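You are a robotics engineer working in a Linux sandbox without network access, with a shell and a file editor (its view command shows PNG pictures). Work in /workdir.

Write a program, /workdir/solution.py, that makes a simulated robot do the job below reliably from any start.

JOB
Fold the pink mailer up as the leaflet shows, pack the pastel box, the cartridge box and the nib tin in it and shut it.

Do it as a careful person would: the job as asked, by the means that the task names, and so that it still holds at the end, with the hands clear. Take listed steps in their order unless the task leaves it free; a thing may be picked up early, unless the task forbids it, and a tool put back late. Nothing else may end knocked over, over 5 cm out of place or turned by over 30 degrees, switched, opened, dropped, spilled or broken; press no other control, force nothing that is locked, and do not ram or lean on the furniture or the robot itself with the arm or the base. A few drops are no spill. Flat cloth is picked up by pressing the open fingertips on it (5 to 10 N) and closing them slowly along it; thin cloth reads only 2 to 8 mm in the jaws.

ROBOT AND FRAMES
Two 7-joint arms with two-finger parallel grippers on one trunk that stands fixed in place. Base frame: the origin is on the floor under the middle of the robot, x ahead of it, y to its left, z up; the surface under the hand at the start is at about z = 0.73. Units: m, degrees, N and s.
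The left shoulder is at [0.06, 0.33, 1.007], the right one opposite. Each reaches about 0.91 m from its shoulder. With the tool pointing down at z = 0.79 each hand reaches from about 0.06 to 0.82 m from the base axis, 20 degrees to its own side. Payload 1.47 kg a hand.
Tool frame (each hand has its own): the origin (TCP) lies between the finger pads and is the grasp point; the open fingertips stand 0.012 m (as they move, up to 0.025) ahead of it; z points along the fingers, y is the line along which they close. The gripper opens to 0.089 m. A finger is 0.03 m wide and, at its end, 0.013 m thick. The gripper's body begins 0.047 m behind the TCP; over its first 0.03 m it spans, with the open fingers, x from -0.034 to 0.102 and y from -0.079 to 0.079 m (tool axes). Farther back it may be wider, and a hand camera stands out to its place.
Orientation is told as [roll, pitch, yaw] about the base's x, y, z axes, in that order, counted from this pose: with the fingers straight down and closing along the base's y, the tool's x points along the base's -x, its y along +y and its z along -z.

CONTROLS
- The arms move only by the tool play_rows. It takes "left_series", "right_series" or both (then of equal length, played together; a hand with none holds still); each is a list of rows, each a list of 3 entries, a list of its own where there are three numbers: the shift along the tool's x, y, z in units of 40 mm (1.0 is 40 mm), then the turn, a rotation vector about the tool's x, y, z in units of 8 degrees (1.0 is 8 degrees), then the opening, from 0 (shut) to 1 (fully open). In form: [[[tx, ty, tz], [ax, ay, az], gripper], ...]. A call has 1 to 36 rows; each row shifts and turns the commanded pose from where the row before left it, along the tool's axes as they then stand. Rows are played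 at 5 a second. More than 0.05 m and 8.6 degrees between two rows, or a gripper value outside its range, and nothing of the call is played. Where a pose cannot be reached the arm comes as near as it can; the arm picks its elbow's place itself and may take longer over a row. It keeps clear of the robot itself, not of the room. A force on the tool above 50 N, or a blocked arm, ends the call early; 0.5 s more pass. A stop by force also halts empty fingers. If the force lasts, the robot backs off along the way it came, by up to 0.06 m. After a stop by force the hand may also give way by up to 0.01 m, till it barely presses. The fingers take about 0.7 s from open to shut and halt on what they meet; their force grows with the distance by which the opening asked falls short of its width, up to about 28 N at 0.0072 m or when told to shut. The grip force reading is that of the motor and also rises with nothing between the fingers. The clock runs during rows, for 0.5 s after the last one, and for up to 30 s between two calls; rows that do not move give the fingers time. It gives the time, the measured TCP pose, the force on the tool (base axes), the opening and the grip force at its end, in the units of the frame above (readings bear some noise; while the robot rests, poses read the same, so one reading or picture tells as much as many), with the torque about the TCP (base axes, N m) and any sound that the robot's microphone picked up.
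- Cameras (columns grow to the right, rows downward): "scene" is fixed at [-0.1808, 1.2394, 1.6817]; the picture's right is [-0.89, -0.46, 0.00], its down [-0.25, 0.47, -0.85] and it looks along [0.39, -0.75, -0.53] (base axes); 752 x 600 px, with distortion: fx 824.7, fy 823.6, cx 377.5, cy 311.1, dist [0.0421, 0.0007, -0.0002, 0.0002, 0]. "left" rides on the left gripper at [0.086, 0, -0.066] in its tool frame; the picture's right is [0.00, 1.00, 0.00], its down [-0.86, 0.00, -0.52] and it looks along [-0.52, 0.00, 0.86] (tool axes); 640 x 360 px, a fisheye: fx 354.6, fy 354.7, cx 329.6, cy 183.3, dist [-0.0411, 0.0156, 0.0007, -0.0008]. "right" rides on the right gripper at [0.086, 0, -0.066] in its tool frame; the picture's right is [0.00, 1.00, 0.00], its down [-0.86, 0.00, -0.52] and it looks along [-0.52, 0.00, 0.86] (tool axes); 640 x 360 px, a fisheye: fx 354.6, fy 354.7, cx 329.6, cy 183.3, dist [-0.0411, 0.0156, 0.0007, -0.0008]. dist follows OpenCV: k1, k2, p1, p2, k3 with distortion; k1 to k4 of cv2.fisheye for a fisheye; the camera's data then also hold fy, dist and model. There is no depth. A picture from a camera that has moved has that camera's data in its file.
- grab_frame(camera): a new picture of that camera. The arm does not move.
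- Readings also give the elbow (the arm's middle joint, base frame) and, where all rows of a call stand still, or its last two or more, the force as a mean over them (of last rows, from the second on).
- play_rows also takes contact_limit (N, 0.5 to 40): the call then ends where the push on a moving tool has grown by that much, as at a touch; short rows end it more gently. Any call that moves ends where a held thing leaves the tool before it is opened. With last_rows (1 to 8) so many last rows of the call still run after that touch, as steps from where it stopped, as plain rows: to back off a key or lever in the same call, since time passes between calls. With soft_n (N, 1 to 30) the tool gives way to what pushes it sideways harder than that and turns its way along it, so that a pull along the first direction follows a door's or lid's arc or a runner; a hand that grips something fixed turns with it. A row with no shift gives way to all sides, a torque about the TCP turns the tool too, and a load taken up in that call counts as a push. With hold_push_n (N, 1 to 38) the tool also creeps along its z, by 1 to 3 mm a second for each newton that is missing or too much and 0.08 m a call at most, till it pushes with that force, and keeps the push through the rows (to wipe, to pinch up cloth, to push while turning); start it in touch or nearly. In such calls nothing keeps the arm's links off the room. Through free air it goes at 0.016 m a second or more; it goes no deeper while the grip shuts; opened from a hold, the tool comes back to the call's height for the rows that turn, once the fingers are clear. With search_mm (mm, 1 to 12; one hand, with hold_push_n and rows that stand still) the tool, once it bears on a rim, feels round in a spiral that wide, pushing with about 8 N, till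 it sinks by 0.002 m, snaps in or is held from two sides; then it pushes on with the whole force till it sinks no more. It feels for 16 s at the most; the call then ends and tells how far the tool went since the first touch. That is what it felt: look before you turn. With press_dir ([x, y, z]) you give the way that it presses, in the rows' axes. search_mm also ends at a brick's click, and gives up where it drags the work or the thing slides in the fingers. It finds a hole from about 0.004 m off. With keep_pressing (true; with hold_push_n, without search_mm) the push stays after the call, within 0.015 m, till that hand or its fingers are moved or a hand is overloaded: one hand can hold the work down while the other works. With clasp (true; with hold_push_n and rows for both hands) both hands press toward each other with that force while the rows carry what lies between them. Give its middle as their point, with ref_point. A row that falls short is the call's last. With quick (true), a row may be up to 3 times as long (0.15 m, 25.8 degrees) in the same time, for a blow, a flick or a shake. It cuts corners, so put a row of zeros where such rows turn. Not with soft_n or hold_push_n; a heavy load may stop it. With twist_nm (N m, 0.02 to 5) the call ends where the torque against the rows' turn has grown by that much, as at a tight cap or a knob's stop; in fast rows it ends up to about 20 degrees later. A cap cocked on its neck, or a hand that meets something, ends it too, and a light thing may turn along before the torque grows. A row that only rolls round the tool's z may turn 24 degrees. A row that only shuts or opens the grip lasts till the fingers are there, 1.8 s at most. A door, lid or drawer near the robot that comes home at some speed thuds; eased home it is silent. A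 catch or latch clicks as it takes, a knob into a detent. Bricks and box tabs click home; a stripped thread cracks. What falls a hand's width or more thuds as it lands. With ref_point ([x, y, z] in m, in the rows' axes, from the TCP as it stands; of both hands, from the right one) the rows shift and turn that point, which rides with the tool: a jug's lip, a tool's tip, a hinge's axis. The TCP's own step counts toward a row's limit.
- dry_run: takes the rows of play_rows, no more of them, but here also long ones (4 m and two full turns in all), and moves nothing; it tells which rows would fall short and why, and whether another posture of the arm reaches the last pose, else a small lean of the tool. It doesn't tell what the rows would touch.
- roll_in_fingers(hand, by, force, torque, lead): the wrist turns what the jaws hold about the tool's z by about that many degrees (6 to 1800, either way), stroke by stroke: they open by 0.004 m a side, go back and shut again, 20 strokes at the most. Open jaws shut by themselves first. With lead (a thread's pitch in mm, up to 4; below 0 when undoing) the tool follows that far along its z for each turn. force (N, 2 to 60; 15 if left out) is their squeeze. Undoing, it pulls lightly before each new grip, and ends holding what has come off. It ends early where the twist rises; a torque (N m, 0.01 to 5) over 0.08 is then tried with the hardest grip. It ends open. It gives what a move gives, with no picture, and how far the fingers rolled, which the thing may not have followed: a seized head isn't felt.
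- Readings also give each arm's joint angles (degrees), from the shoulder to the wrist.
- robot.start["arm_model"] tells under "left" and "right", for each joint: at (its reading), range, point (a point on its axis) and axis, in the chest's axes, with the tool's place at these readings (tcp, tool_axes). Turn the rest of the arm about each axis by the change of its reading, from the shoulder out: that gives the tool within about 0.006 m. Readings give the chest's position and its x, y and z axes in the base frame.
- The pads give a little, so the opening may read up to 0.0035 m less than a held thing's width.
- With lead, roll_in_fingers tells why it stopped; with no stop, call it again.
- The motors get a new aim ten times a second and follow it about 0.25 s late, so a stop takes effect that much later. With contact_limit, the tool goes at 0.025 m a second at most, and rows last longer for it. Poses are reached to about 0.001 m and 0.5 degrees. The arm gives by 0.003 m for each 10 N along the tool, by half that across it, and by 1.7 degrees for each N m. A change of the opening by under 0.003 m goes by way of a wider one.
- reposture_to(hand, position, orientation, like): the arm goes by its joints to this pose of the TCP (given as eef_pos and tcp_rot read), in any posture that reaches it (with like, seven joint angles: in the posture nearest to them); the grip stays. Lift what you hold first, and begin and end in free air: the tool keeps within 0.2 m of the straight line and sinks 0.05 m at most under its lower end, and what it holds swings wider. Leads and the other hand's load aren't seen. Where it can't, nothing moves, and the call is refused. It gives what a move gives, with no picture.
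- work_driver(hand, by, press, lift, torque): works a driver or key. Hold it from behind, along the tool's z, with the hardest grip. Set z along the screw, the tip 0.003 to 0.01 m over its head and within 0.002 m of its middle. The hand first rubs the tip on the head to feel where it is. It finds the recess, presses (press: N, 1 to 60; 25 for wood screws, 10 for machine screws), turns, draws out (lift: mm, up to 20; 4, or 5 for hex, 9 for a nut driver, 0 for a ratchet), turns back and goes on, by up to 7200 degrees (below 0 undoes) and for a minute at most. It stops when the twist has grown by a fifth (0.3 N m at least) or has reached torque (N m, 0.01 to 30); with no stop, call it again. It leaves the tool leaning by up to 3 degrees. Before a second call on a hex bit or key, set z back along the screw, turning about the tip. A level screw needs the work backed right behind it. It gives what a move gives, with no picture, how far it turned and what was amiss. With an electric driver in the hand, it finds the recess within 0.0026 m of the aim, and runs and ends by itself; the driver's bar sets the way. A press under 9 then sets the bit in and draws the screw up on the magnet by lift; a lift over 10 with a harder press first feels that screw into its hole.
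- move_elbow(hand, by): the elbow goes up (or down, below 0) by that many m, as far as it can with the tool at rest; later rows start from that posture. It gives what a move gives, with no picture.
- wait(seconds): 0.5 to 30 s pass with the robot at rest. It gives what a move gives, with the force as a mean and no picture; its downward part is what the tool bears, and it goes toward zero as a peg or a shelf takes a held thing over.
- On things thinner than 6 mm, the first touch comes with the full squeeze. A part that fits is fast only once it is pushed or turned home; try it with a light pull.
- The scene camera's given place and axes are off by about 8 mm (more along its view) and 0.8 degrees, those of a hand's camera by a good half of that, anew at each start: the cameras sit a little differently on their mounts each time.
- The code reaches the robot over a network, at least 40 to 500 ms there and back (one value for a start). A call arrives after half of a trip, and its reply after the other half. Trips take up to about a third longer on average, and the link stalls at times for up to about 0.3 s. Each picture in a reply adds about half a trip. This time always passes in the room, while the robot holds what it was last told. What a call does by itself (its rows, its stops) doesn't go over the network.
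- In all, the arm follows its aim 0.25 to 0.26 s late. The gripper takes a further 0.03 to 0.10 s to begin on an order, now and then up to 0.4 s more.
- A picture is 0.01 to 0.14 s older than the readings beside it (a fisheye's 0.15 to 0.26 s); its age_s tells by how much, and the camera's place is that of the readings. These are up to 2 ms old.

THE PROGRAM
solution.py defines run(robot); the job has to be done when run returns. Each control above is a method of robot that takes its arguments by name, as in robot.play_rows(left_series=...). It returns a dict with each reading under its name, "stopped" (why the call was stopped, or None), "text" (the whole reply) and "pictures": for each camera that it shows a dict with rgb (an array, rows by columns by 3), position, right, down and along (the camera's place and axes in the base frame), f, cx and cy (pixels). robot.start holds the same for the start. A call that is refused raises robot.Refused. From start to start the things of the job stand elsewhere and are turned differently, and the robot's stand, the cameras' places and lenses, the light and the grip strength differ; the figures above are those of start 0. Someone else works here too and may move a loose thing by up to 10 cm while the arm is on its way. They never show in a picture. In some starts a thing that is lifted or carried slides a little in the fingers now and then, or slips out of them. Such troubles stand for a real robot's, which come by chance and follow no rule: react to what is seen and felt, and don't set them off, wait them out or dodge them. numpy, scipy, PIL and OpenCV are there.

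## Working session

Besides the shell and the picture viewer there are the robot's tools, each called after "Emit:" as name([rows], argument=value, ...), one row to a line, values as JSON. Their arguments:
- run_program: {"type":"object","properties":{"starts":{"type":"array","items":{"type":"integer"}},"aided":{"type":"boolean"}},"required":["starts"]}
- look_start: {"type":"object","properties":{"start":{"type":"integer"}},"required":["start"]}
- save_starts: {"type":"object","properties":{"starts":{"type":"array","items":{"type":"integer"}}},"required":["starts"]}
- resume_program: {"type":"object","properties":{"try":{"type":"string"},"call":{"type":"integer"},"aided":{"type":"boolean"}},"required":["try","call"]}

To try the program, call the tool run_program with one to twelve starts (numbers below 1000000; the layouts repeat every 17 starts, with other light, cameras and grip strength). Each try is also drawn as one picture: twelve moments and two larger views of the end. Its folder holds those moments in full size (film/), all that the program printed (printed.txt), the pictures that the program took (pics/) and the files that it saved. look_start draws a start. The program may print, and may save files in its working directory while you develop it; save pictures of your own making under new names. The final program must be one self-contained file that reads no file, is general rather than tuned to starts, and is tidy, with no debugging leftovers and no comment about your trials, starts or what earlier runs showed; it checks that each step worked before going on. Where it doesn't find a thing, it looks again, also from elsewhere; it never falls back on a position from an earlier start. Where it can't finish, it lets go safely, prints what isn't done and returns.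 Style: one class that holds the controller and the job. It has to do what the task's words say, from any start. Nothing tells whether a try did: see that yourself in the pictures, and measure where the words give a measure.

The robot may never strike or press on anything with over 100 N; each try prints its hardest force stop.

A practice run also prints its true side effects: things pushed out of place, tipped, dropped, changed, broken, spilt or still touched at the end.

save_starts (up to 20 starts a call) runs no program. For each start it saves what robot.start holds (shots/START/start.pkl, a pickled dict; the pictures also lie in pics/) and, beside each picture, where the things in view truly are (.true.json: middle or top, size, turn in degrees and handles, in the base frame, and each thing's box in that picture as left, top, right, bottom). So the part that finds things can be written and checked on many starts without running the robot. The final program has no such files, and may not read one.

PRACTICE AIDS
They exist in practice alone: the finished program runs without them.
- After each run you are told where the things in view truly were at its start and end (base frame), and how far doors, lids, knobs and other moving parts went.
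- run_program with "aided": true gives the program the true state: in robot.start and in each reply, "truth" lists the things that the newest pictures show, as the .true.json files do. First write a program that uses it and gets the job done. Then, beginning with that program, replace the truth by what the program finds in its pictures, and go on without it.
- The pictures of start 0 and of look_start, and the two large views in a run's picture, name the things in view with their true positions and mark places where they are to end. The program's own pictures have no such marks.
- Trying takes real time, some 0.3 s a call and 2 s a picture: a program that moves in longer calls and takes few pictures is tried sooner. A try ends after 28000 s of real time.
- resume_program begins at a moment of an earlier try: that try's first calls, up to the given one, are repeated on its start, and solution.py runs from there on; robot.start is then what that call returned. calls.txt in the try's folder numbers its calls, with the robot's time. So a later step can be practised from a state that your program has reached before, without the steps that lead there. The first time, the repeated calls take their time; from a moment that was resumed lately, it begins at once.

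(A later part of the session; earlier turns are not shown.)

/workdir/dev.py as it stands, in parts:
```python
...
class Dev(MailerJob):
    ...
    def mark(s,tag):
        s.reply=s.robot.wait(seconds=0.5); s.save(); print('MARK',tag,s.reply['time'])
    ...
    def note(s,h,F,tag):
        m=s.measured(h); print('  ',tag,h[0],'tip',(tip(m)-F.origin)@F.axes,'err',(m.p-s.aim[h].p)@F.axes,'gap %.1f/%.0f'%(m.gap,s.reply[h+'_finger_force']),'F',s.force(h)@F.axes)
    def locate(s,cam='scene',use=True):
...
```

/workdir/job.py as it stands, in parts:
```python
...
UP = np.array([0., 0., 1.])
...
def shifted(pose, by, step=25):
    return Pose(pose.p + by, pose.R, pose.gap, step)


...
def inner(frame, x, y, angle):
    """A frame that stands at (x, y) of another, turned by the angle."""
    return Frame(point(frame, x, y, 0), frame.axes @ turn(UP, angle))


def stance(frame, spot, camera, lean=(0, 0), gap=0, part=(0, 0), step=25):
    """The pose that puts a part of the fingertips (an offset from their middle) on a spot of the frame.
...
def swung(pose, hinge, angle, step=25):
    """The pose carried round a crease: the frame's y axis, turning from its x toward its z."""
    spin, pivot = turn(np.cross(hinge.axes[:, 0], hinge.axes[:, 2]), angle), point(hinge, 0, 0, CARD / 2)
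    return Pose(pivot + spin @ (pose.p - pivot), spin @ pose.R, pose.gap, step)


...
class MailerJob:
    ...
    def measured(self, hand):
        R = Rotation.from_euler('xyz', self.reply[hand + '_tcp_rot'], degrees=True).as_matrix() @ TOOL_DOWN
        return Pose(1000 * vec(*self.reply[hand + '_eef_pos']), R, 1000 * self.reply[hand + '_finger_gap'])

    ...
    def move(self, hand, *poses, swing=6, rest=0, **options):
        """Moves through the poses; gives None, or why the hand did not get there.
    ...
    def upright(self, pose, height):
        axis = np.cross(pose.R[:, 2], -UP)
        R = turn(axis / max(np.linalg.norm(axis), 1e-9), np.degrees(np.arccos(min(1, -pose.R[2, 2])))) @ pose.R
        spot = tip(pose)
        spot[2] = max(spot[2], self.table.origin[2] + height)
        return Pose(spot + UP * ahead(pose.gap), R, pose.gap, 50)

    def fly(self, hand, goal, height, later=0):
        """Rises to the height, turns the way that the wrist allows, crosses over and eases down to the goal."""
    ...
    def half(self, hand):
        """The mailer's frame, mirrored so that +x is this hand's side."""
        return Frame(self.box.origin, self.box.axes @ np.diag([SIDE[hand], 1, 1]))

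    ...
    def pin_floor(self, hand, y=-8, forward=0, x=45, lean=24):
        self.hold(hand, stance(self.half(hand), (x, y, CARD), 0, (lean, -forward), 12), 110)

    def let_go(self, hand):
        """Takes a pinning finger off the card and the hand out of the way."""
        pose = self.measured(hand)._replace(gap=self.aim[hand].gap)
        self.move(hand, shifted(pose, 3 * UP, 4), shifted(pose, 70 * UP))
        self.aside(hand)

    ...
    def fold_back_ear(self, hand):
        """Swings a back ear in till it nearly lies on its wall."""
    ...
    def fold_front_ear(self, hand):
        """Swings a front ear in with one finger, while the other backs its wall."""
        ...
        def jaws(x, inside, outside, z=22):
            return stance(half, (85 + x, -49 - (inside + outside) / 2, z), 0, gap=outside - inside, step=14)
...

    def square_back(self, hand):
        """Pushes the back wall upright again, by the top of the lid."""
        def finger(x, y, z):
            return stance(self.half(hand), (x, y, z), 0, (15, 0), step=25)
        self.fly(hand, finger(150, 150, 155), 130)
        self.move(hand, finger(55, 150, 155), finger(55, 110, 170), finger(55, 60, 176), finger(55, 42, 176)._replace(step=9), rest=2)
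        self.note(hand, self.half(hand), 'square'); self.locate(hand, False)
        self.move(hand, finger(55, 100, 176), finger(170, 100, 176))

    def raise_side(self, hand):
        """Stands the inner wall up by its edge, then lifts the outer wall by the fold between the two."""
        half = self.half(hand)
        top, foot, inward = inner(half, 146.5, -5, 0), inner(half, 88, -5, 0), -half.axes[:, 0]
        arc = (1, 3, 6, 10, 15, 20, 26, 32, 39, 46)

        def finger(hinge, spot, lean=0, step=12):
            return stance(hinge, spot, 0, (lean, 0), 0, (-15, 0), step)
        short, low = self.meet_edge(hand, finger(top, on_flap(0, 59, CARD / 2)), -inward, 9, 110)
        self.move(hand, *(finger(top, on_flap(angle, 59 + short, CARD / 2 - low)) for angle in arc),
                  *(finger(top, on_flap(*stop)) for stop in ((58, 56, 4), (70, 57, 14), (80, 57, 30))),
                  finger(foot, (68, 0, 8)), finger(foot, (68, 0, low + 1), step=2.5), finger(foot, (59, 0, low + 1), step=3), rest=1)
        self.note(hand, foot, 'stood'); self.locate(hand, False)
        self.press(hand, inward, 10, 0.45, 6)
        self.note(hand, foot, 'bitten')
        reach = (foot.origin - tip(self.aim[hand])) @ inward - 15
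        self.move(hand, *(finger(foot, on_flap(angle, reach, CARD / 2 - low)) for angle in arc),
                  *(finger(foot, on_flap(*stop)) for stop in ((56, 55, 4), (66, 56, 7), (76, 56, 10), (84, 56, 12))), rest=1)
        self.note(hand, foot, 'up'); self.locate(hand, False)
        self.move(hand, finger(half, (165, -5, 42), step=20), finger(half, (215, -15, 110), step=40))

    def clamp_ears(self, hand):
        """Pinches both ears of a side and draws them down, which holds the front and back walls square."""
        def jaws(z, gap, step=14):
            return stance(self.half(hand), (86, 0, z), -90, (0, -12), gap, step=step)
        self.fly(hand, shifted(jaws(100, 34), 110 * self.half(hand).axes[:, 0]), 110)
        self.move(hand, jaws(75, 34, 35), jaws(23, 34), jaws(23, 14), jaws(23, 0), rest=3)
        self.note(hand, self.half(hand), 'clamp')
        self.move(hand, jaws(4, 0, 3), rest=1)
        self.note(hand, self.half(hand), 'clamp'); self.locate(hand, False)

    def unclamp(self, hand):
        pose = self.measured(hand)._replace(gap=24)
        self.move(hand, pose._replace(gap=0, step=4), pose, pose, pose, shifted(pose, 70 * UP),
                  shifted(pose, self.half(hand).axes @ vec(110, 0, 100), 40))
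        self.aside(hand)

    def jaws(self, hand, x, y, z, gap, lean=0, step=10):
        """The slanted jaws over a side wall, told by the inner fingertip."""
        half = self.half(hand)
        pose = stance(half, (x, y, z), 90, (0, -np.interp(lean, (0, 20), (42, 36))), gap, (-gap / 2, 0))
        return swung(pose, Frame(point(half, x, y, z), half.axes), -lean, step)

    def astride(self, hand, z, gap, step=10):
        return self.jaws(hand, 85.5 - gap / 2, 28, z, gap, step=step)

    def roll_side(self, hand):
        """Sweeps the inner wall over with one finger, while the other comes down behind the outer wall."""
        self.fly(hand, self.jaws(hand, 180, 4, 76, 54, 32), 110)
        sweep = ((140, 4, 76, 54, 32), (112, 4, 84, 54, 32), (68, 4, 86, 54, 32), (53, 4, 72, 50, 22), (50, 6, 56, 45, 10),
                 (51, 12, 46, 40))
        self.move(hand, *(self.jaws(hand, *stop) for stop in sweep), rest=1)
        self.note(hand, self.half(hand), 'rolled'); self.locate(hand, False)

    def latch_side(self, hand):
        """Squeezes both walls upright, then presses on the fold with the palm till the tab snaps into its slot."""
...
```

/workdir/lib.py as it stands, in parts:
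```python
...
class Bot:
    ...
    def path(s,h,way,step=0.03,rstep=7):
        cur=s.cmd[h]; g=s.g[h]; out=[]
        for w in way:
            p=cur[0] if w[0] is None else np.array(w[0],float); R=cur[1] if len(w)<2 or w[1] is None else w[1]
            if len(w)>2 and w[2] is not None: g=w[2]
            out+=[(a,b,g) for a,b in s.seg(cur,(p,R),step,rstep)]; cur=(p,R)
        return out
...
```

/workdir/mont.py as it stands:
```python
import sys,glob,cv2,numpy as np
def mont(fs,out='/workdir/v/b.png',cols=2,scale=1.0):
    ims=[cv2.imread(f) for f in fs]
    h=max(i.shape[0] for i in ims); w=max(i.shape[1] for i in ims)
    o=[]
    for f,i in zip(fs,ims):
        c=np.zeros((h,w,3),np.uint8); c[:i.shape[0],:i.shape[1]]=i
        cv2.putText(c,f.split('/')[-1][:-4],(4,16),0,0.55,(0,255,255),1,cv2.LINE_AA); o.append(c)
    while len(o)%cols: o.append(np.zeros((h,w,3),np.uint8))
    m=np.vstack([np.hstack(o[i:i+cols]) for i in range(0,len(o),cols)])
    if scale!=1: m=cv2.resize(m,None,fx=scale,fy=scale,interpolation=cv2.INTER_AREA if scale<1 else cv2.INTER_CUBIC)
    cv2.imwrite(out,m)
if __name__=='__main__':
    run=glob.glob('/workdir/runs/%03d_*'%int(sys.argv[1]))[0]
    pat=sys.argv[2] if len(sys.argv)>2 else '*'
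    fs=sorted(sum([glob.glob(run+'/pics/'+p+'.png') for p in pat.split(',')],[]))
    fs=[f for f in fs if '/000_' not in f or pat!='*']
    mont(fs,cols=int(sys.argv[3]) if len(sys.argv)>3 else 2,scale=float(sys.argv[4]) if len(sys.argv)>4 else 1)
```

```bash
cd /workdir && cat runs/084_start0/printed.txt | tail -40; ls runs/084_start0/pics runs/084_start0/film; cat runs/069_start0/printed.txt | tail -40; cat runs/070_start0/printed.txt | tail -40
```

```text
restored 0.4
   at [485. -24.] -88.8 tilt 0 t=377 lbe=89 lfe=89 liw=122 low=87 lwt=7 rbe=91 rfe=91 (bw~90)
   at [485. -24.] -88.8 tilt 0 t=377 lbe=89 lfe=89 liw=122 low=87 lwt=7 rbe=91 rfe=91 (bw~90)
   sq l tip [82.6 27.4 29.8] err [-2.8 -1.   1.2] gap 14.2/19 F [-4.5 -0.9  3.6]
     line at z59 [79.1  2.3 59. ] right F [-1.6 -1.1 13. ]
   at [487.  -23.3] -90.0 tilt 0 t=382 bw=90 lbe=90 liw=129 low=91 lwt=43 rbe=90 rfe=90
   z21 l tip [85.5 27.6 24.9] err [-0.1 -0.5  4. ] gap 10.1/6 F [-1.6 -1.1  9.2]
     line at z59 [81.5 11.1 59. ] right F [-1.2 -1.  12.7]
   at [487.3 -23. ] -89.8 tilt 0 t=386 bw=90 lbe=90 liw=122 low=90 lwt=56 rbe=90 rfe=90
   z17 l tip [85.8 27.6 23.3] err [ 0.2 -0.4  6.4] gap 9.6/5 F [-1.5 -2.  14.1]
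     line at z59 [ 89.7 -18.1  59. ] right F [-0.7 -0.9 12.6]
   at [487.3 -23. ] -89.8 tilt 0 t=388 bw=90 lbe=90 liw=120 low=90 lwt=59 rbe=90 rfe=90
   z13 l tip [85.7 27.5 22.4] err [ 0.1 -0.4  9.6] gap 9.6/5 F [-1.5 -2.3 18.8]
     line at z59 [ 91.9 -18.6  59. ] right F [-0.6 -0.4 12.2]
   at [487.3 -23. ] -89.8 tilt 0 t=390 bw=90 lbe=90 liw=118 low=90 lwt=62 rbe=90 rfe=90
   z9 l tip [86.1 27.3 21. ] err [ 0.5 -0.5 12.3] gap 9.6/4 F [ 0.3 -5.3 26.5]
     line at z59 [ 91.1 -23.9  59. ] right F [-0.1 -0.5 11.7]
   at [487.3 -23. ] -89.8 tilt 0 t=392 bw=90 lbe=90 liw=111 low=90 lwt=69 rbe=90 rfe=90
   z6 l tip [86.1 27.3 20.4] err [ 0.5 -0.4 14.8] gap 9.6/4 F [ 1.1 -6.  31.6]
     line at z59 [ 91.  -33.9  59. ] right F [-0.1 -0.3 11.4]
   at [487.3 -23. ] -89.8 tilt 0 t=395 bw=90 lbe=90 liw=110 low=90 lwt=70 rbe=90 rfe=90
   at [487.3 -23. ] -89.8 tilt 0 t=395 bw=90 lbe=90 liw=110 low=90 lwt=70 rbe=90 rfe=90
   at [487.2 -23. ] -89.8 tilt 0 t=395 bw=90 fw=92 liw=110 low=90 lwt=70 rbe=90 rfe=90
runs/084_start0/film:
00_343s.png
01_343s.png
02_363s.png
03_363s.png
04_363s.png
05_378s.png
06_378s.png
07_396s.png
08_396s.png
09_396s.png
10_396s.png
11_396s.png

runs/084_start0/pics:
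206_scene.json
206_scene.png
207_right.json
207_right.png
209_left.json
209_left.png
212_left.json
212_left.png
214_left.json
214_left.png
216_left.json
216_left.png
218_left.json
218_left.png
220_left.json
220_left.png
221_scene.json
221_scene.png
222_right.json
222_right.png
restored 0.3
   down 30 11 r tip [84.1 28.1 31.3] err [-1.3 -2.8  1.4] gap 11.7/3 F [ 0.6 -4.9  3.3]
   at [390.  -23.4] -89.3 tilt 0 t=317 bw=81 fw=82 lbe=-9 lfe=-8 rbe=90 rfe=90 riw=124 row=91 rwt=55
   down 27 2 r tip [85.1 30.8 29.2] err [-0.4 -0.5  2.5] gap 9.2/22 F [ 2.2 -1.   7.3]
   at [390.  -23.4] -89.3 tilt 0 t=320 bw=81 fw=82 lbe=-9 lfe=-8 rbe=90 rfe=90 riw=120 row=90 rwt=59
   down 27 8 r tip [84.9 31.4 26.8] err [-0.4  0.5 -0. ] gap 10.6/9 F [-2.1 -0.4  0.1]
   at [390.  -23.4] -89.3 tilt 0 t=322 bw=81 fw=82 lbe=-9 lfe=-8 rbe=90 rfe=90 riw=122 row=90 rwt=57
   down 19 8 r tip [84.8 31.9 23.9] err [-0.7  0.8  4.9] gap 9.6/4 F [ 3.  -0.7  9.9]
   at [390.  -23.4] -89.3 tilt 0 t=325 bw=81 fw=82 lbe=-9 lfe=-8 rbe=90 rfe=90 riw=119 row=90 rwt=59
   down 14 8 r tip [85.  31.4 21.8] err [-0.5  0.5  8. ] gap 9.6/5 F [ 3.2  0.4 16.4]
   at [390.2 -23.4] -89.1 tilt 0 t=327 bw=81 fw=82 lbe=-9 lfe=-8 rbe=89 rfe=89 riw=106 row=90 rwt=73
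  ! right 329.4 stopped in row 4 (right hand): the held thing left the tool; the commanded pose is now the measured one
   down 10 8 r tip [84.6 31.9 20.7] err [-0.9  1.  10.9] gap 10.2/5 F [ 6.6 -1.6 24.4]
   at [390.8 -23.4] -89.1 tilt 0 t=333 bw=81 fw=82 lbe=-9 lfe=-8 rbe=91 rfe=90 riw=99 row=90 rwt=80
  ! right 335.1 stopped in row 4 (right hand): the held thing left the tool; the commanded pose is now the measured one
  ! right 339.1 stopped in row 7 (right hand): the held thing left the tool; the commanded pose is now the measured one
  ! right 342.9 stopped in row 6 (right hand): the held thing left the tool; the commanded pose is now the measured one
  ! right 346.8 stopped in row 6 (right hand): the held thing left the tool; the commanded pose is now the measured one
  ! right 350.6 stopped in row 6 (right hand): the held thing left the tool; the commanded pose is now the measured one
  ! right 354.2 stopped in row 6 (right hand): the held thing left the tool; the commanded pose is now the measured one
  ! right 357.9 stopped in row 6 (right hand): the held thing left the tool; the commanded pose is now the measured one
  ! right 361.5 stopped in row 5 (right hand): the held thing left the tool; the commanded pose is now the measured one
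  ! right 365.0 stopped in row 6 (right hand): the held thing left the tool; the commanded pose is now the measured one
  ! right 369.1 stopped in row 6 (right hand): the held thing left the tool; the commanded pose is now the measured one
   down 7 8 r tip [84.  32.7 18.9] err [-1.6  2.1 12.3] gap 9.7/4 F [ 5.1  3.3 31.7]
   at [393.8 -22.2] -90.2 tilt 0 t=373 bw=83 fw=83 lbe=-9 lfe=-8 rbe=90 rfe=90 riw=91 row=90 rwt=89
   at [393.8 -22.6] -90.3 tilt 0 t=377 bw=83 fw=83 lbe=-9 lfe=-8 rfe=89 riw=92 row=89 rwt=88
   at [393.8 -23.6] -90.3 tilt 0 t=377 bw=83 fw=83 lbe=-9 lfe=-8 rfe=89 riw=92 row=89 rwt=88
   at [390.  -25.2] -91.2 tilt 0 t=297 bw=71 fw=89 lbe=80 lfe=167 rbe=85 rfe=91
   at [390.  -25.2] -91.2 tilt 0 t=300 bw=71 fw=82 lbe=80 lfe=90 rbe=85 rfe=91
   square l tip [104.3  51.5  92.8] err [ 1.3 -0.6  0.8] gap 0.0/23 F [ 0.3  1.  -0.2]
   at [390. -25.] -91.2 tilt 0 t=306 bw=88 fw=82 lbe=80 llw=33 rbe=85 rfe=91
   at [389.9 -25. ] -91.1 tilt 0 t=309 bw=82 fw=82 lbe=80 lfe=90 llw=25 rbe=85 rfe=91
MARK ears 311.1
   preload l tip [  0.4   0.1 -23. ] err [ 4.2 -0.1  1.8] gap 0.0/22 F [ 8.7 -0.8  4.2]
   stood l tip [78.  -0.7  1. ] err [ 3.8 -0.7  0.4] gap 0.0/22 F [ 8.  -1.5  0.8]
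   at [390.2 -25. ] -91.0 tilt 0 t=326 bw=82 fw=82 lbe=80 lfe=90 liw=73 low=5 lwt=12 rbe=85 rfe=91
   bitten l tip [77.9 -0.6  0.9] err [ 4.6 -0.6  0.3] gap 0.0/22 F [ 9.5 -0.   1.9]
   up l tip [23.5 -1.5 44.8] err [ 1.4 -1.5 -0.1] gap 0.0/22 F [ 1.  -0.2  0.1]
   at [390.2 -25.2] -91.0 tilt 0 t=332 bw=79 fw=82 lbe=87 lfe=90 liw=38 llw=25 low=83 lwt=4 rbe=85 rfe=91
   at [390.1 -25.3] -90.9 tilt 0 t=335 bw=79 fw=82 lbe=80 lfe=90 liw=38 rbe=85 rfe=91
   squeezed l tip [84.8 25.8 29.5] err [-0.7 -3.3  2.9] gap 9.4/13 F [ 0.5 -7.6  8.6]
   at [391.4 -24.8] -91.8 tilt 0 t=346 bw=78 fw=82 lbe=90 lfe=90 liw=121 llw=25 low=90 lwt=58 rbe=85 rfe=91
   pressed l tip [84.8 28.8 22.2] err [-0.6  0.   9.5] gap 10.0/4 F [-2.8 -4.9 22. ]
   at [391.6 -24.8] -91.8 tilt 0 t=350 bw=78 fw=82 lbe=90 lfe=90 liw=119 llw=25 low=90 lwt=59 rbe=85 rfe=91
   home l tip [85.  28.5 20.2] err [-0.3 -0.  13.7] gap 23.7/0 F [-0.8 -4.1 31.6]
   at [391.8 -24.8] -91.7 tilt 0 t=354 bw=79 fw=82 lbe=89 lfe=90 liw=101 llw=25 low=89 lwt=70 rbe=85 rfe=91
   at [392. -25.] -92.2 tilt 0 t=364 bw=82 fw=82 lbe=80 lfe=89 rbe=85 rfe=91
   at [392.  -25.1] -92.2 tilt 0 t=370 liw=69 llw=22 lwt=37 rbe=85 rfe=91 (bw~82)
MARK left done 371.6
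   at [392.  -24.6] -91.9 tilt 0 t=381 bw=82 fw=82 lfe=89 liw=80 llw=22 low=45 lwt=40 rbe=85 rfe=91
   preload r tip [  0.5   1.9 -23.2] err [3.9 2.2 1.5] gap 0.0/22 F [9.6 1.7 2.8]
   stood r tip [77.9  2.3  1. ] err [3.8 2.4 0.3] gap 0.0/22 F [7.9 1.9 2.1]
   at [391.2 -24. ] -92.2 tilt 0 t=399 bw=82 fw=82 lfe=89 liw=79 low=45 lwt=40 rbe=85 rfe=91 riw=75 row=4 rwt=11
   bitten r tip [77.7  2.2  1. ] err [4.5 2.3 0.3] gap 0.0/22 F [10.3  1.3  1.6]
   up r tip [22.1  1.5 46.1] err [-0.1  1.5  1.2] gap 0.0/22 F [0.8 1.  0.3]
   at [391.2 -24. ] -92.2 tilt 0 t=405 bw=81 fw=82 lfe=89 liw=79 low=46 lwt=40 rbe=88 rfe=91 riw=40 row=84 rwt=2
   at [391.1 -24. ] -92.3 tilt 0 t=408 bw=81 fw=82 lfe=89 liw=79 llw=22 low=46 lwt=40 rbe=86 rfe=91 riw=40
   squeezed r tip [84.8 27.  30. ] err [-0.6 -2.3  3.2] gap 9.0/12 F [ 0.1 -6.6  9.2]
   at [391.4 -24. ] -92.2 tilt 0 t=420 bw=81 fw=81 lbe=80 lfe=89 liw=79 low=46 rbe=90 rfe=90 riw=121 row=90 rwt=59
   pressed r tip [85.7 28.8 21.4] err [ 0.1 -0.2  8.5] gap 9.5/5 F [ 4.1 -4.9 21.5]
   at [391.4 -24.8] -92.2 tilt 0 t=424 bw=81 fw=81 lbe=80 lfe=89 liw=79 low=46 rbe=90 rfe=89 riw=104 row=90 rwt=76
  ! right 428.3 heard: click
   home r tip [82.9 28.2 18.5] err [-2.2 -0.3 12. ] gap 24.0/0 F [ 6.6 -2.4 30. ]
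   at [391.4 -24.8] -92.2 tilt 0 t=428 bw=82 fw=82 lbe=80 lfe=89 liw=79 low=46 rbe=91 rfe=90 riw=96 row=90 rwt=83
   at [391.7 -24.7] -92.1 tilt 0 t=435 bw=82 fw=82 lbe=80 lfe=89 liw=79 llw=22 low=46 lwt=40 riw=98 rwt=81
   at [392.  -24.5] -92.0 tilt 0 t=441 lbe=80 lfe=89 liw=69 llw=22 low=46 lwt=37 (bw~83)
MARK sides done 442.6
```

```bash
cd /workdir && python mont.py 84 '22*,214*' 2 1.0
```

```text
(no output)
```

View /workdir/v/b.png

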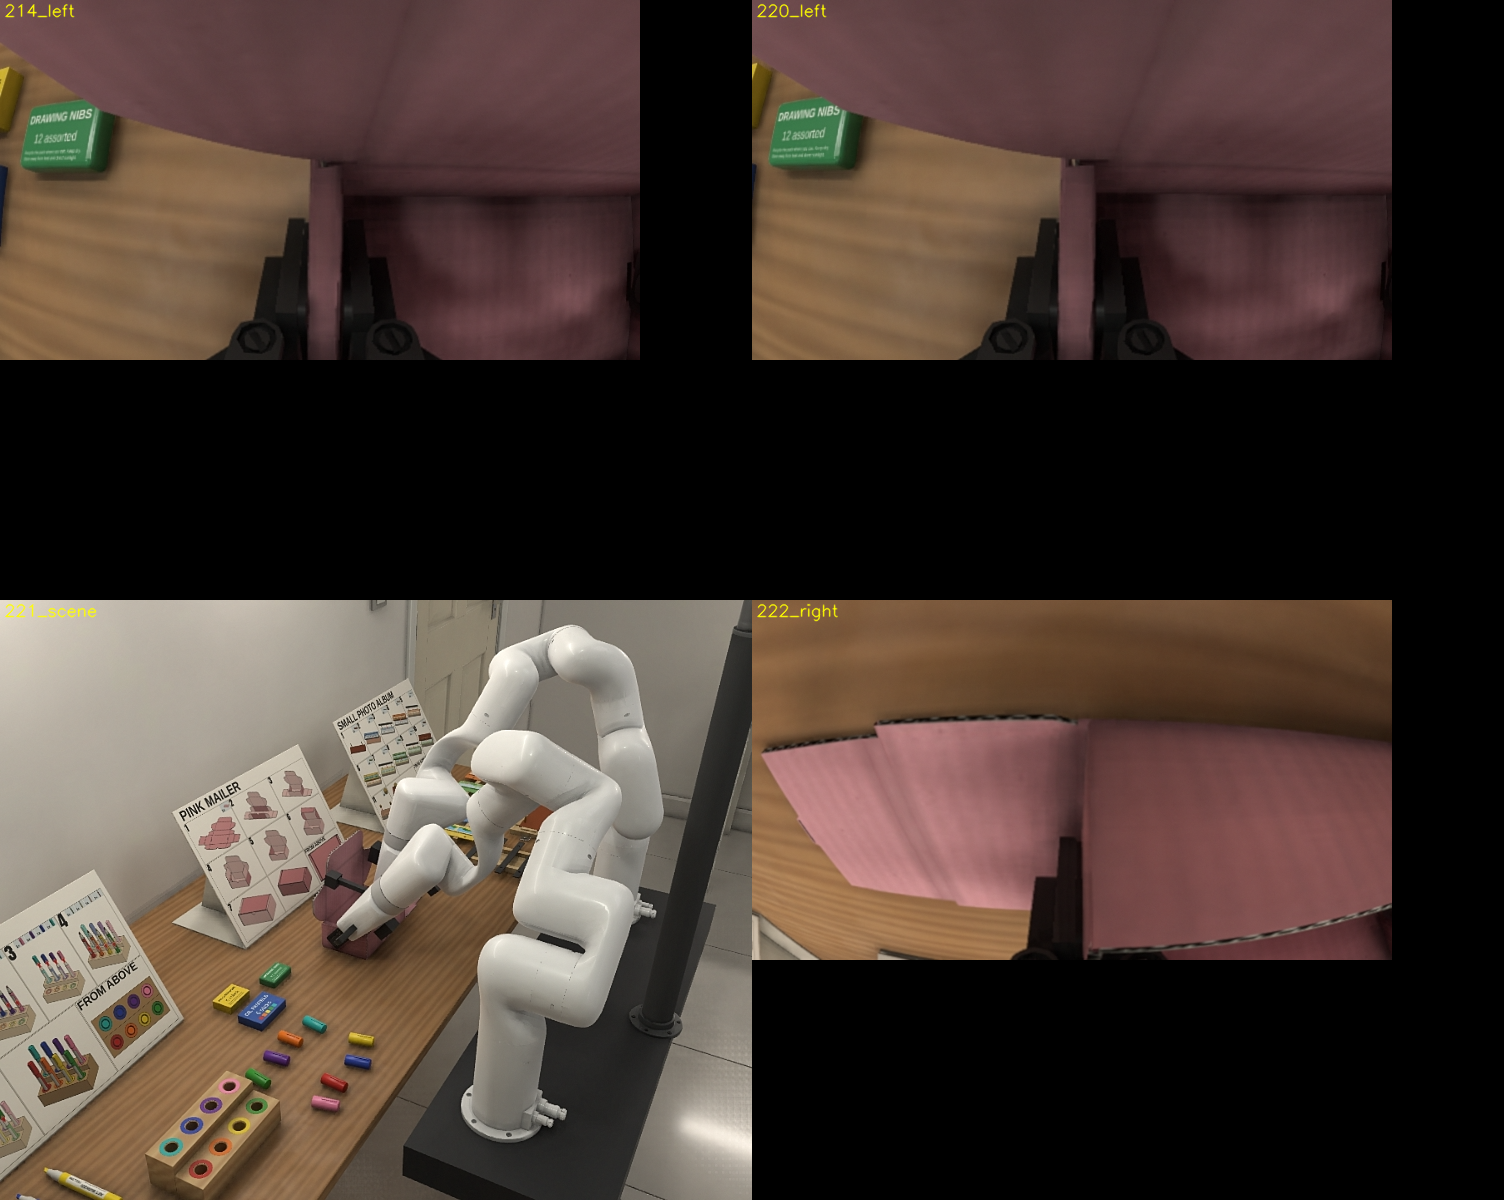

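```bash
cd /workdir && cat > solution.py <<'E'
import sys; sys.path.insert(0,'/workdir')
from dev import *
def run(robot):
    s=Dev(robot); hand='left'; half=s.half(hand)
    def show(tag):
        s.note(hand,half,tag); s.locate(hand,False)
    s.move(hand, *(s.jaws(hand, 91 - gap, 28, 29, gap) for gap in (29, 24, 20, 16)), s.astride(hand, 29, 11), s.astride(hand, 29, 2), rest=3)
    s.move(hand, *[s.astride(hand, 29, 8.5)] * 3, s.astride(hand, 18, 8.5, 2.5), rest=1); show('z18')
    s.move(hand, s.jaws(hand, 85.5-7, 28, 18, 14), rest=2); show('open')
    for x,z in ((-2,16),(-4,14),(-5,11),(-5,8)):
        s.move(hand, s.jaws(hand, 85.5-7+x, 28, z, 14, step=2), rest=2); show('z%d'%z)
    s.locate('scene',False)
E
```

```text
(no output)
```

Emit:
resume_program(try="083_start0", call=161, aided=true)

```text
start 0: the program ran to its end; ended at 396 s after 14 calls; force stops 0; side effects: post box right front ear is still touched; post box right back ear is still touched; post box left side is still touched; post box left roll is still touched; post box left inner is still touched; picture: runs/085_start0/film.png
truly, at the start (base frame, m): pink mailer middle [0.336, -0.126, 0.731], turned -103.0 degrees; pastel box middle [0.499, 0.161, 0.739], turned -111.0 degrees; pink mailer inside top [0.34, -0.126, 0.733], turned -103.0 degrees; cartridge box middle [0.599, 0.105, 0.738], turned -114.0 degrees; nib tin middle [0.302, 0.188, 0.738], turned -58.0 degrees; pink mailer tuck flap middle [0.553, -0.175, 0.731], turned to -0.0 degrees (shut 90.0, open 0.0); pink mailer lid middle [0.484, -0.159, 0.731], turned to -0.0 degrees (shut 90.0, open 0.0); pink mailer right lid wing middle [0.463, -0.254, 0.731], turned to 0.0 degrees (shut 90.0,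 open 0.0); pink mailer left lid wing middle [0.506, -0.065, 0.731], turned to 0.0 degrees (shut 90.0, open 0.0); pink mailer back wall middle [0.411, -0.143, 0.731], turned to -0.0 degrees (shut 90.0, open 0.0); mailer leaflet middle [0.752, -0.064, 0.863], turned -92.0 degrees; pink mailer right back ear middle [0.386, -0.246, 0.731], turned to 0.0 degrees (shut 90.0, open 0.0); pink mailer left back ear middle [0.433, -0.039, 0.731], turned to 0.0 degrees (shut 90.0, open 0.0); teal art marker cap middle [0.42, 0.289, 0.74], turned 82.0 degrees; yellow art marker cap middle [0.328, 0.286, 0.74], turned 102.0 degrees; pink mailer right outer wall middle [0.31, -0.239, 0.731], turned to -0.0 degrees (shut 90.0, open 0.0)
truly, at the end (base frame, m): pink mailer middle [0.487, -0.023, 0.731], turned -90.0 degrees; pastel box middle [0.521, 0.301, 0.739], turned -90.0 degrees; pink mailer inside top [0.491, -0.023, 0.733], turned -90.0 degrees; cartridge box middle [0.59, 0.299, 0.738], turned -90.0 degrees; nib tin middle [0.56, 0.201, 0.738], turned -90.0 degrees; pink mailer left inner wall middle [0.486, 0.057, 0.762], turned to 104.6 degrees (shut 90.0, open 0.0); pink mailer left outer wall middle [0.486, 0.066, 0.759], turned to 89.9 degrees (shut 90.0, open 0.0); pink mailer left wall top middle [0.486, 0.062, 0.788], turned to 69.9 degrees (shut 90.0, open 0.0); pink mailer right front ear middle [0.461, -0.108, 0.757], turned to 89.9 degrees (shut 90.0, open 0.0); pink mailer right back ear middle [0.516, -0.107, 0.757], turned to 90.1 degrees (shut 90.0, open 0.0); pink mailer right outer wall middle [0.488, -0.139, 0.732], turned to 0.6 degrees (shut 90.0, open 0.0); pink mailer right wall top middle [0.488, -0.17, 0.732], turned to 0.2 degrees (shut 90.0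, open 0.0); pink mailer left lid wing middle [0.534, 0.074, 0.834], turned to 0.3 degrees (shut 90.0, open 0.0); pink mailer right lid wing middle [0.537, -0.119, 0.834], turned to -1.3 degrees (shut 90.0, open 0.0); pink mailer back wall middle [0.536, -0.022, 0.759], turned to 90.0 degrees (shut 90.0, open 0.0); pink mailer front wall middle [0.439, -0.023, 0.759], turned to 91.6 degrees (shut 90.0, open 0.0)
truly, parts that move: pink mailer tuck flap turns from 90 (shut) to 0 (open) degrees: -0 at the start, -0 to -0 on the way, -0 at the end; pink mailer lid turns from 90 (shut) to 0 (open) degrees: -0 at the start, -0 to -0 on the way, -0 at the end; pink mailer right lid wing turns from 90 (shut) to 0 (open) degrees: 0 at the start, -1.3 to 0 on the way, -1.3 at the end; pink mailer left lid wing turns from 90 (shut) to 0 (open) degrees: 0 at the start, 0 to 0.3 on the way, 0.3 at the end; pink mailer back wall turns from 90 (shut) to 0 (open) degrees: -0 at the start, -0 to 90 on the way, 90 at the end; pink mailer right back ear turns from 90 (shut) to 0 (open) degrees: 0 at the start, 0 to 90.7 on the way, 90.1 at the end; pink mailer left back ear turns from 90 (shut) to 0 (open) degrees: 0 at the start, 0 to 90.3 on the way, 89.5 at the end; pink mailer right outer wall turns from 90 (shut) to 0 (open) degrees: -0 at the start, -0 to 0.6 on the way, 0.6 at the end
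restored 0.4
   z18 l tip [85.3 28.6 24.1] err [-0.2  0.5  6.2] gap 10.7/7 F [ 0.6 -2.6 15.2]
   at [487.3 -23. ] -89.8 tilt 0 t=383 bw=90 lbe=90 liw=122 low=90 lwt=55 rbe=90 rfe=90
   open l tip [85.3 28.1 22.9] err [-0.2  0.3  5. ] gap 13.5/0 F [-1.5  0.5  9. ]
   at [487.  -22.6] -89.5 tilt 0 t=386 bw=90 lbe=90 liw=120 low=90 lwt=54 rbe=90 rfe=90
   z16 l tip [85.1 27.8 22.2] err [1.6 0.1 6.4] gap 13.5/0 F [ 0.7  0.5 14. ]
   at [487.  -22.6] -89.5 tilt 0 t=388 bw=90 lbe=90 liw=118 low=90 lwt=56 rbe=90 rfe=90
   z14 l tip [84.6 27.4 21.4] err [ 3.1 -0.3  7.6] gap 13.5/0 F [ 2.8 -0.9 14.9]
   at [487.  -22.7] -89.2 tilt 0 t=390 bw=90 lbe=90 liw=109 low=90 lwt=66 rbe=90 rfe=90
   z11 l tip [84.1 27.6 20.8] err [ 3.7 -0.  10.1] gap 13.9/1 F [ 5.7 -4.1 21.5]
   at [487.  -22.7] -89.2 tilt 0 t=392 bw=90 lbe=90 liw=107 low=90 lwt=68 rbe=90 rfe=90
   z8 l tip [84.1 27.6 20.4] err [ 3.7  0.1 12.8] gap 13.9/0 F [ 4.5 -3.7 24.8]
   at [487.  -22.7] -89.2 tilt 0 t=395 bw=90 lbe=90 liw=105 low=90 lwt=69 rbe=90 rfe=90
   at [487.  -22.6] -89.5 tilt 0 t=395 bw=90 lbe=90 liw=105 low=90 lwt=70 rbe=90 rfe=90
```

```bash
cd /workdir && cat > solution.py <<'E'
import sys; sys.path.insert(0,'/workdir')
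from dev import *
def run(robot):
    s=Dev(robot); hand='left'; half=s.half(hand)
    def show(tag):
        s.note(hand,half,tag); s.locate(hand,False)
    s.note('right',s.half('right'),'clamp')
    for k in range(3):
        s.move('right', shifted(s.aim['right'],3.3*UP,2),rest=2); s.note('right',s.half('right'),'clamp'); s.locate('right',False)
    s.move(hand, *(s.jaws(hand, 91 - gap, 28, 29, gap) for gap in (29, 24, 20, 16)), s.astride(hand, 29, 11), s.astride(hand, 29, 2), rest=3)
    s.move(hand, *[s.astride(hand, 29, 8.5)] * 3, s.astride(hand, 18, 8.5, 2.5), rest=1); show('z18')
    for x,z in ((-1,14),(-2,11),(-2,8)):
        s.move(hand, s.jaws(hand, 85.5-4.25+x, 28, z, 8.5, step=2), rest=2); show('z%d'%z)
    s.locate('right',False); s.locate('scene',False)
E
```

```text
(no output)
```

Emit:
resume_program(try="083_start0", call=161, aided=true)

```text
start 0: the program ran to its end; ended at 400 s after 17 calls; force stops 0; side effects: post box right front ear is still touched; post box right back ear is still touched; post box left side is still touched; post box left roll is still touched; post box left inner is still touched; picture: runs/086_start0/film.png
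truly, at the start (base frame, m): pink mailer middle [0.336, -0.126, 0.731], turned -103.0 degrees; pastel box middle [0.499, 0.161, 0.739], turned -111.0 degrees; pink mailer inside top [0.34, -0.126, 0.733], turned -103.0 degrees; cartridge box middle [0.599, 0.105, 0.738], turned -114.0 degrees; nib tin middle [0.302, 0.188, 0.738], turned -58.0 degrees; pink mailer tuck flap middle [0.553, -0.175, 0.731], turned to -0.0 degrees (shut 90.0, open 0.0); pink mailer lid middle [0.484, -0.159, 0.731], turned to -0.0 degrees (shut 90.0, open 0.0); pink mailer right lid wing middle [0.463, -0.254, 0.731], turned to 0.0 degrees (shut 90.0, open 0.0); pink mailer left lid wing middle [0.506, -0.065, 0.731], turned to 0.0 degrees (shut 90.0, open 0.0); pink mailer back wall middle [0.411, -0.143, 0.731], turned to -0.0 degrees (shut 90.0, open 0.0); mailer leaflet middle [0.752, -0.064, 0.863], turned -92.0 degrees; pink mailer right back ear middle [0.386, -0.246, 0.731], turned to 0.0 degrees (shut 90.0, open 0.0); pink mailer left back ear middle [0.433, -0.039, 0.731], turned to 0.0 degrees (shut 90.0, open 0.0); teal art marker cap middle [0.42, 0.289, 0.74], turned 82.0 degrees; yellow art marker cap middle [0.328, 0.286, 0.74], turned 102.0 degrees; pink mailer right outer wall middle [0.31, -0.239, 0.731], turned to -0.0 degrees (shut 90.0, open 0.0)
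truly, at the end (base frame, m): pink mailer middle [0.485, -0.025, 0.732], turned -90.0 degrees; pastel box middle [0.521, 0.301, 0.739], turned -90.0 degrees; pink mailer inside top [0.489, -0.025, 0.734], turned -90.0 degrees; cartridge box middle [0.59, 0.299, 0.738], turned -90.0 degrees; nib tin middle [0.56, 0.201, 0.738], turned -90.0 degrees; pink mailer left inner wall middle [0.485, 0.057, 0.762], turned to 109.6 degrees (shut 90.0, open 0.0); pink mailer left outer wall middle [0.485, 0.063, 0.759], turned to 89.9 degrees (shut 90.0, open 0.0); pink mailer left wall top middle [0.485, 0.06, 0.788], turned to 70.2 degrees (shut 90.0, open 0.0); pink mailer right front ear middle [0.457, -0.11, 0.759], turned to 89.1 degrees (shut 90.0, open 0.0); pink mailer right back ear middle [0.512, -0.11, 0.759], turned to 89.5 degrees (shut 90.0, open 0.0); pink mailer right outer wall middle [0.484, -0.141, 0.734], turned to 0.3 degrees (shut 90.0, open 0.0); pink mailer right wall top middle [0.484, -0.172, 0.734], turned to 0.2 degrees (shut 90.0, open 0.0); pink mailer left lid wing middle [0.534, 0.072, 0.834], turned to 0.2 degrees (shut 90.0, open 0.0); pink mailer right lid wing middle [0.534, -0.121, 0.836], turned to -1.3 degrees (shut 90.0, open 0.0); pink mailer back wall middle [0.534, -0.025, 0.76], turned to 89.7 degrees (shut 90.0, open 0.0); pink mailer front wall middle [0.437, -0.025, 0.759], turned to 91.6 degrees (shut 90.0, open 0.0)
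truly, parts that move: pink mailer tuck flap turns from 90 (shut) to 0 (open) degrees: -0 at the start, -0 to -0 on the way, -0 at the end; pink mailer lid turns from 90 (shut) to 0 (open) degrees: -0 at the start, -0 to -0 on the way, -0 at the end; pink mailer right lid wing turns from 90 (shut) to 0 (open) degrees: 0 at the start, -1.3 to 0 on the way, -1.3 at the end; pink mailer left lid wing turns from 90 (shut) to 0 (open) degrees: 0 at the start, 0 to 0.3 on the way, 0.2 at the end; pink mailer back wall turns from 90 (shut) to 0 (open) degrees: -0 at the start, -0 to 89.8 on the way, 89.7 at the end; pink mailer right back ear turns from 90 (shut) to 0 (open) degrees: 0 at the start, 0 to 90.7 on the way, 89.5 at the end; pink mailer left back ear turns from 90 (shut) to 0 (open) degrees: 0 at the start, 0 to 90.1 on the way, 89.5 at the end; pink mailer right outer wall turns from 90 (shut) to 0 (open) degrees: -0 at the start, -0 to 0.3 on the way, 0.3 at the end
restored 0.4
   clamp r tip [84.6  1.1 10.4] err [-1.4  0.8  6.6] gap 3.2/25 F [ 2.4 -3.9 14.5]
   clamp r tip [84.8  1.2 10.4] err [-1.2  0.9  3.3] gap 3.2/25 F [ 1.1 -1.6  8.2]
   at [485. -24.] -88.8 tilt 0 t=379 fw=92 lbe=89 liw=122 low=87 lwt=7 rbe=90 rfe=90 (bw~90)
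   clamp r tip [85.6  0.1 10.7] err [-0.5 -0.1  0.3] gap 2.9/26 F [-0.6  0.9  2.4]
   at [484.  -24.6] -89.3 tilt 0 t=381 fw=92 lbe=89 liw=122 low=87 lwt=7 rbe=90 rfe=90 (bw~90)
   clamp r tip [87.5 -0.7 12.3] err [ 1.4 -0.7 -1.4] gap 3.2/25 F [ 0.3 -0.1  0. ]
   at [483.  -26.6] -89.3 tilt 1 t=383 fw=92 lbe=89 liw=124 low=85 lwt=7 rbe=90 rfe=90 (bw~90)
   z18 l tip [83.9 27.8 22.8] err [-1.4 -0.1  5. ] gap 9.6/3 F [-3.6 -4.1  7.6]
   at [485.  -24.7] -90.0 tilt 1 t=392 bw=90 lbe=90 liw=120 low=90 lwt=60 rbe=89 rfe=89
   z14 l tip [84.1 28.  21.9] err [-0.3  0.2  8.1] gap 9.6/3 F [-0.5 -4.1 16.8]
   at [485. -25.] -90.0 tilt 1 t=394 bw=90 lbe=90 liw=113 low=90 lwt=67 rbe=89 rfe=89
   z11 l tip [84.  28.1 21.3] err [ 0.6  0.3 10.6] gap 9.6/2 F [-0.6 -3.1 22.1]
   at [485. -25.] -90.0 tilt 1 t=396 bw=90 lbe=90 liw=111 low=90 lwt=69 rbe=90 rfe=89
   z8 l tip [83.7 28.  20.7] err [ 0.3  0.3 13.1] gap 10.1/3 F [ 1.4 -4.7 26.7]
   at [485. -25.] -90.0 tilt 1 t=398 bw=90 lbe=90 liw=110 low=90 lwt=70 rbe=90 rfe=89
   at [485.  -25.2] -90.0 tilt 1 t=398 bw=90 fw=92 liw=110 low=90 lwt=70 rbe=90 rfe=89
   at [485.  -25.2] -90.0 tilt 1 t=398 bw=90 fw=92 liw=110 low=90 lwt=70 rbe=90 rfe=89
```

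```bash
cd /workdir && python - <<'E'
import re
s=open('job.py').read()
a=s.index('    def clamp_ears'); b=s.index('    def unclamp')
s=s[:a]+'''    def square_back(self, hand):
        """Takes a back ear and holds its wall nearly upright; a first, longer swing lets the wall find its rest."""
        half = self.half(hand)
        crease = inner(half, 86, 49, 90)

        def jaws(angle, gap, z=24, step=14):
            return swung(stance(half, (86, 20, z), -90, (0, -12), gap), crease, angle, step)
        self.fly(hand, shifted(jaws(-14, 34, 100), 110 * half.axes[:, 0]), 110)
        self.move(hand, jaws(-14, 34, 75, 35), jaws(-14, 34), jaws(-14, 14), *[jaws(-14, 0)] * 3, jaws(-7, 0), jaws(0, 0), rest=1)
        self.note(hand, half, 'clamp'); self.locate(hand, False)
        self.move(hand, *[jaws(0, 14)] * 3, jaws(-4, 14), *[jaws(-4, 0)] * 4, jaws(0, 0), rest=1)
        self.note(hand, half, 'clamp'); self.locate(hand, False)

'''+s[b:]
a=s.index('    def square_back'); b=s.index('    def raise_side')
s=s[:a]+s[b:]
open('job.py','w').write(s)
E
cat runs/083_start0/solution.py 2>/dev/null | head -30; ls runs/083_start0; grep -n "" runs/080_start0/calls.txt | tail -42 | cut -c1-110
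```

```text
import sys; sys.path.insert(0,'/workdir')
from dev import *
def run(robot):
    s=Dev(robot); h='left'
    s.roll_side(h); s.let_go('right'); s.locate('right',False); s.clamp_ears('right'); s.locate(h,False); s.mark('clamped'); s.latch_side(h); s.unclamp('right'); s.locate('left'); s.mark('left done')
    if s.truth.get('left wall top',{'now':0})['now']<75: return
    s.pin_floor('left',x=28,lean=20); h='right'; s.locate(h)
    s.raise_side(h); s.roll_side(h); s.latch_side(h); s.let_go('left'); s.locate('left'); s.locate('right'); s.mark('sides done')
calls.txt
film
film.png
log.txt
pics
printed.txt
solution.py
130:130 309.3 s play_rows
131:131 312.0 s play_rows
132:132 314.3 s play_rows
133:133 316.0 s play_rows
134:134 317.4 s play_rows
135:135 323.2 s play_rows
136:136 323.6 s grab_frame
137:137 325.4 s play_rows
138:138 326.9 s play_rows
139:139 330.7 s play_rows
140:140 331.1 s grab_frame
141:141 333.6 s play_rows
142:142 336.9 s play_rows
143:143 340.3 s play_rows
144:144 340.8 s grab_frame
145:145 343.4 s play_rows
146:146 343.8 s grab_frame
147:147 345.3 s wait
148:148 350.4 s play_rows
149:149 357.6 s play_rows
150:150 358.0 s grab_frame
151:151 359.6 s play_rows
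152:152 361.6 s play_rows
153:153 362.7 s play_rows
154:154 364.1 s play_rows
155:155 367.0 s play_rows
156:156 371.4 s play_rows
157:157 376.2 s play_rows
158:158 378.7 s play_rows
159:159 379.0 s grab_frame
160:160 382.1 s play_rows
161:161 383.5 s play_rows
162:162 385.3 s play_rows
163:163 385.7 s grab_frame
164:164 389.5 s play_rows
165:165 389.9 s grab_frame
166:166 393.8 s play_rows
167:167 398.9 s reposture_to
168:168 402.4 s play_rows
169:169 406.6 s play_rows
170:170 406.9 s grab_frame
171:171 408.4 s wait
```

```bash
cd /workdir && cat runs/080_start0/printed.txt; cat runs/083_start0/printed.txt
```

```text
restored 1.3
   at [483. -24.] -89.0 tilt 0 t=274 lbe=-9 lfe=-8 rbe=83 rfe=93 (bw~68)
   at [484. -24.] -88.8 tilt 0 t=283 bw=69 fw=82 lfe=-8 rbe=83 rfe=93
   ear l tip [70.3 31.4 15.2] err [ 1.2 -2.6  0.2] gap 0.0/23 F [-0.  -0.6  0.2]
   at [487.2 -26. ] -91.0 tilt 0 t=291 bw=73 fw=82 lbe=142 lfe=-8 rbe=83 rfe=93
   ear l tip [ 61.2 -45.1  23.2] err [ 0.  -0.6  1.3] gap 11.8/2 F [ 0.8 -0.9 -0.5]
   at [487.8 -26. ] -91.0 tilt 0 t=303 bw=73 fw=83 lbe=76 lfe=172 rbe=83 rfe=93
   at [487.8 -26. ] -90.9 tilt 0 t=306 bw=73 fw=81 lbe=76 lfe=94 rbe=83 rfe=93
   preload l tip [  0.8   2.6 -23.2] err [6.  2.2 1.9] gap 0.1/22 F [7.8 3.  3.2]
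   stood l tip [78.1 -1.4  0.1] err [ 4.  -1.3 -0.3] gap 0.1/22 F [ 6.1 -1.   0.5]
   at [488. -26.] -91.2 tilt 0 t=323 bw=73 fw=81 lbe=76 lfe=94 liw=75 low=4 lwt=11 rbe=83 rfe=93
   bitten l tip [78.  -1.1  1.3] err [ 6.5 -1.1  0.9] gap 0.1/22 F [8.8 0.4 1. ]
   up l tip [22.7 -1.4 44.8] err [ 0.6 -1.4 -0.1] gap 0.1/22 F [1.3 1.1 0.9]
   at [488. -26.] -91.2 tilt 0 t=331 bw=73 fw=81 lbe=87 lfe=94 liw=41 low=84 lwt=2 rbe=83 rfe=93
   square l tip [ 57.2  43.5 178.3] err [2.2 1.3 2.3] gap 0.1/22 F [-0.8  4.8  0.7]
   at [485.9 -24. ] -89.1 tilt 0 t=340 bw=87 fw=79 lfe=94 l=8 rbe=83 rfe=93 rlw=-7 tf=11
   at [485.9 -24. ] -89.1 tilt 0 t=343 bw=82 fw=79 lbe=76 lfe=94 rbe=83 rfe=93
MARK raised 345.3
   squeezed l tip [84.6 25.4 30.5] err [-0.9 -2.9  1.8] gap 9.4/24 F [-0.4 -2.9  2. ]
   at [487.  -24.2] -89.5 tilt 0 t=358 bw=77 fw=79 lbe=90 lfe=90 liw=122 low=90 lwt=57 rbe=83 rfe=93
  ! right 361.6 stopped in row 6 (right hand): the held thing left the tool; the commanded pose is now the measured one
   clamp r tip [83.9 -0.9 21.6] err [-2.  -0.9 -1.2] gap 3.3/25 F [-1.2  0.6  1. ]
   clamp r tip [81.7  1.2 18.5] err [-4.2  0.9 14.7] gap 3.3/26 F [  2.3 -11.3  31.5]
   at [489.  -22.3] -89.2 tilt 0 t=379 fw=83 lbe=90 lfe=90 liw=119 low=90 lwt=58 rbe=92 rfe=92 (bw~79)
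  ! left 382.1 stopped in row 11 (left hand): the held thing left the tool; the commanded pose is now the measured one
   pressed l tip [87.1 29.1 22.1] err [1.4 1.2 9.3] gap 9.3/2 F [ 2.  -2.  17.8]
   at [489.7 -21.5] -89.1 tilt 0 t=385 fw=86 lbe=90 lfe=90 liw=115 low=90 lwt=64 rbe=91 rfe=91 (bw~80)
   home l tip [85.1 28.5 19.7] err [-0.2  1.  13.1] gap 23.9/0 F [ 4.  -6.2 28. ]
   at [489.8 -21.7] -89.0 tilt 0 t=390 bw=83 lbe=90 lfe=90 liw=93 low=90 lwt=76 rbe=90 rfe=90
   at [489.1 -21. ] -88.9 tilt 0 t=407 liw=70 lwt=41 rbe=83 rfe=90 (bw~82)
MARK left done 408.4
restored 1.7
   rolled l tip [69.9 11.6 47.4] err [-1.2 -0.3  1.4] gap 41.1/1 F [-0.6 -0.3  1.1]
   at [486.  -24.2] -88.8 tilt 0 t=354 bw=77 fw=79 lbe=89 lfe=94 liw=117 low=89 lwt=8 rbe=83 rfe=93
  ! right 356.9 stopped in row 7 (right hand): the held thing left the tool; the commanded pose is now the measured one
   at [484.  -25.2] -89.2 tilt 0 t=363 bw=77 fw=77 lbe=88 lfe=89 liw=122 low=87 lwt=8 rfe=93
   clamp r tip [85.5 -0.9 22.2] err [-0.6 -0.9 -0.6] gap 3.1/25 F [ 0.1  0.2 -0. ]
   clamp r tip [84.4  0.9 10.4] err [-1.6  0.7  6.6] gap 3.1/25 F [ 2.2 -3.8 14.4]
   at [484.7 -24. ] -89.0 tilt 0 t=375 lbe=89 lfe=89 liw=122 low=87 lwt=7 rbe=91 rfe=91 (bw~89)
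   at [484.7 -24. ] -89.0 tilt 0 t=375 lbe=89 lfe=89 liw=122 low=87 lwt=7 rbe=91 rfe=91 (bw~89)
MARK clamped 377.4
   squeezed l tip [83.1 27.3 29.6] err [-2.3 -1.1  1. ] gap 14.3/19 F [-4.5 -0.6  3. ]
   at [487.3 -23. ] -90.2 tilt 0 t=381 lbe=90 lfe=90 liw=128 low=91 lwt=44 rbe=90 rfe=90 (bw~89)
   pressed l tip [85.4 28.  22.6] err [-0.1  0.1  9.8] gap 10.1/5 F [-1.  -3.1 22. ]
   at [487. -23.] -90.0 tilt 0 t=384 lbe=90 lfe=90 liw=121 low=90 lwt=58 rbe=90 rfe=90 (bw~89)
   home l tip [85.2 27.1 19.8] err [-0.2 -0.3 13.3] gap 23.6/0 F [ 1.  -4.9 28.4]
   at [487.  -22.7] -90.0 tilt 0 t=388 lbe=89 lfe=90 liw=98 low=90 lwt=72 rbe=90 rfe=90 (bw~89)
   at [485.8 -22.3] -89.1 tilt 0 t=405 liw=77 lwt=38 rbe=83 rfe=90 (bw~82)
MARK left done 407.1
```

```bash
cd /workdir && python - <<'E'
s=open('job.py').read()
a=s.index('    def square_back'); b=s.index('    def unclamp')
s=s[:a]+'''    def clamp_ears(self, hand):
        """Pinches both ears of a side and draws them down, which holds the front and back walls nearly upright.

        The first, longer pull only lets both walls spring back to the same known lean.
        """
        half = self.half(hand)

        def jaws(z, gap, step=14):
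            return stance(half, (86, 0, z), -90, (0, -12), gap, step=step)
        self.fly(hand, shifted(jaws(100, 34), 110 * half.axes[:, 0]), 110)
        self.move(hand, jaws(75, 34, 35), jaws(25, 34), jaws(25, 14), *[jaws(25, 0)] * 4, jaws(6, 0, 3), rest=1)
        self.note(hand, half, 'clamp'); self.locate(hand, False)
        self.move(hand, jaws(13, 0, 4), *[jaws(13, 14)] * 3, jaws(23, 14), jaws(23, 0), rest=3)
        self.note(hand, half, 'again'); self.locate(hand, False)
        grip = self.measured(hand)
        for _ in range(4):
            missing = 4 - (grip.p - self.measured(hand).p)[2]
            if missing < 0.8:
                break
            self.move(hand, shifted(self.aim[hand], -UP * 1.2 * missing, 2), rest=2)
            self.note(hand, half, 'down')
        self.locate(hand, False)

'''+s[b:]
open('job.py','w').write(s)
E
cat > solution.py <<'E'
import sys; sys.path.insert(0,'/workdir')
from dev import *
def run(robot):
    s=Dev(robot); h='left'; s.locate('left')
    s.pin_floor('right',x=32); s.locate('left')
    s.fold_back_ear(h); s.locate(h); s.fold_front_ear(h); s.locate(h)
    s.raise_side(h); s.locate(h); s.mark('raised')
    s.roll_side(h); s.let_go('right'); s.locate('right'); s.clamp_ears('right'); s.locate(h,False); s.mark('clamped'); s.latch_side(h); s.unclamp('right'); s.locate('left'); s.mark('left done')
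    if s.truth.get('left wall top',{'now':0})['now']<75: return
    s.pin_floor('left',x=28,lean=20); h='right'; s.locate(h)
    s.raise_side(h); s.roll_side(h); s.latch_side(h); s.let_go('left'); s.locate('left'); s.locate('right'); s.mark('sides done')
E
```

```text
(no output)
```

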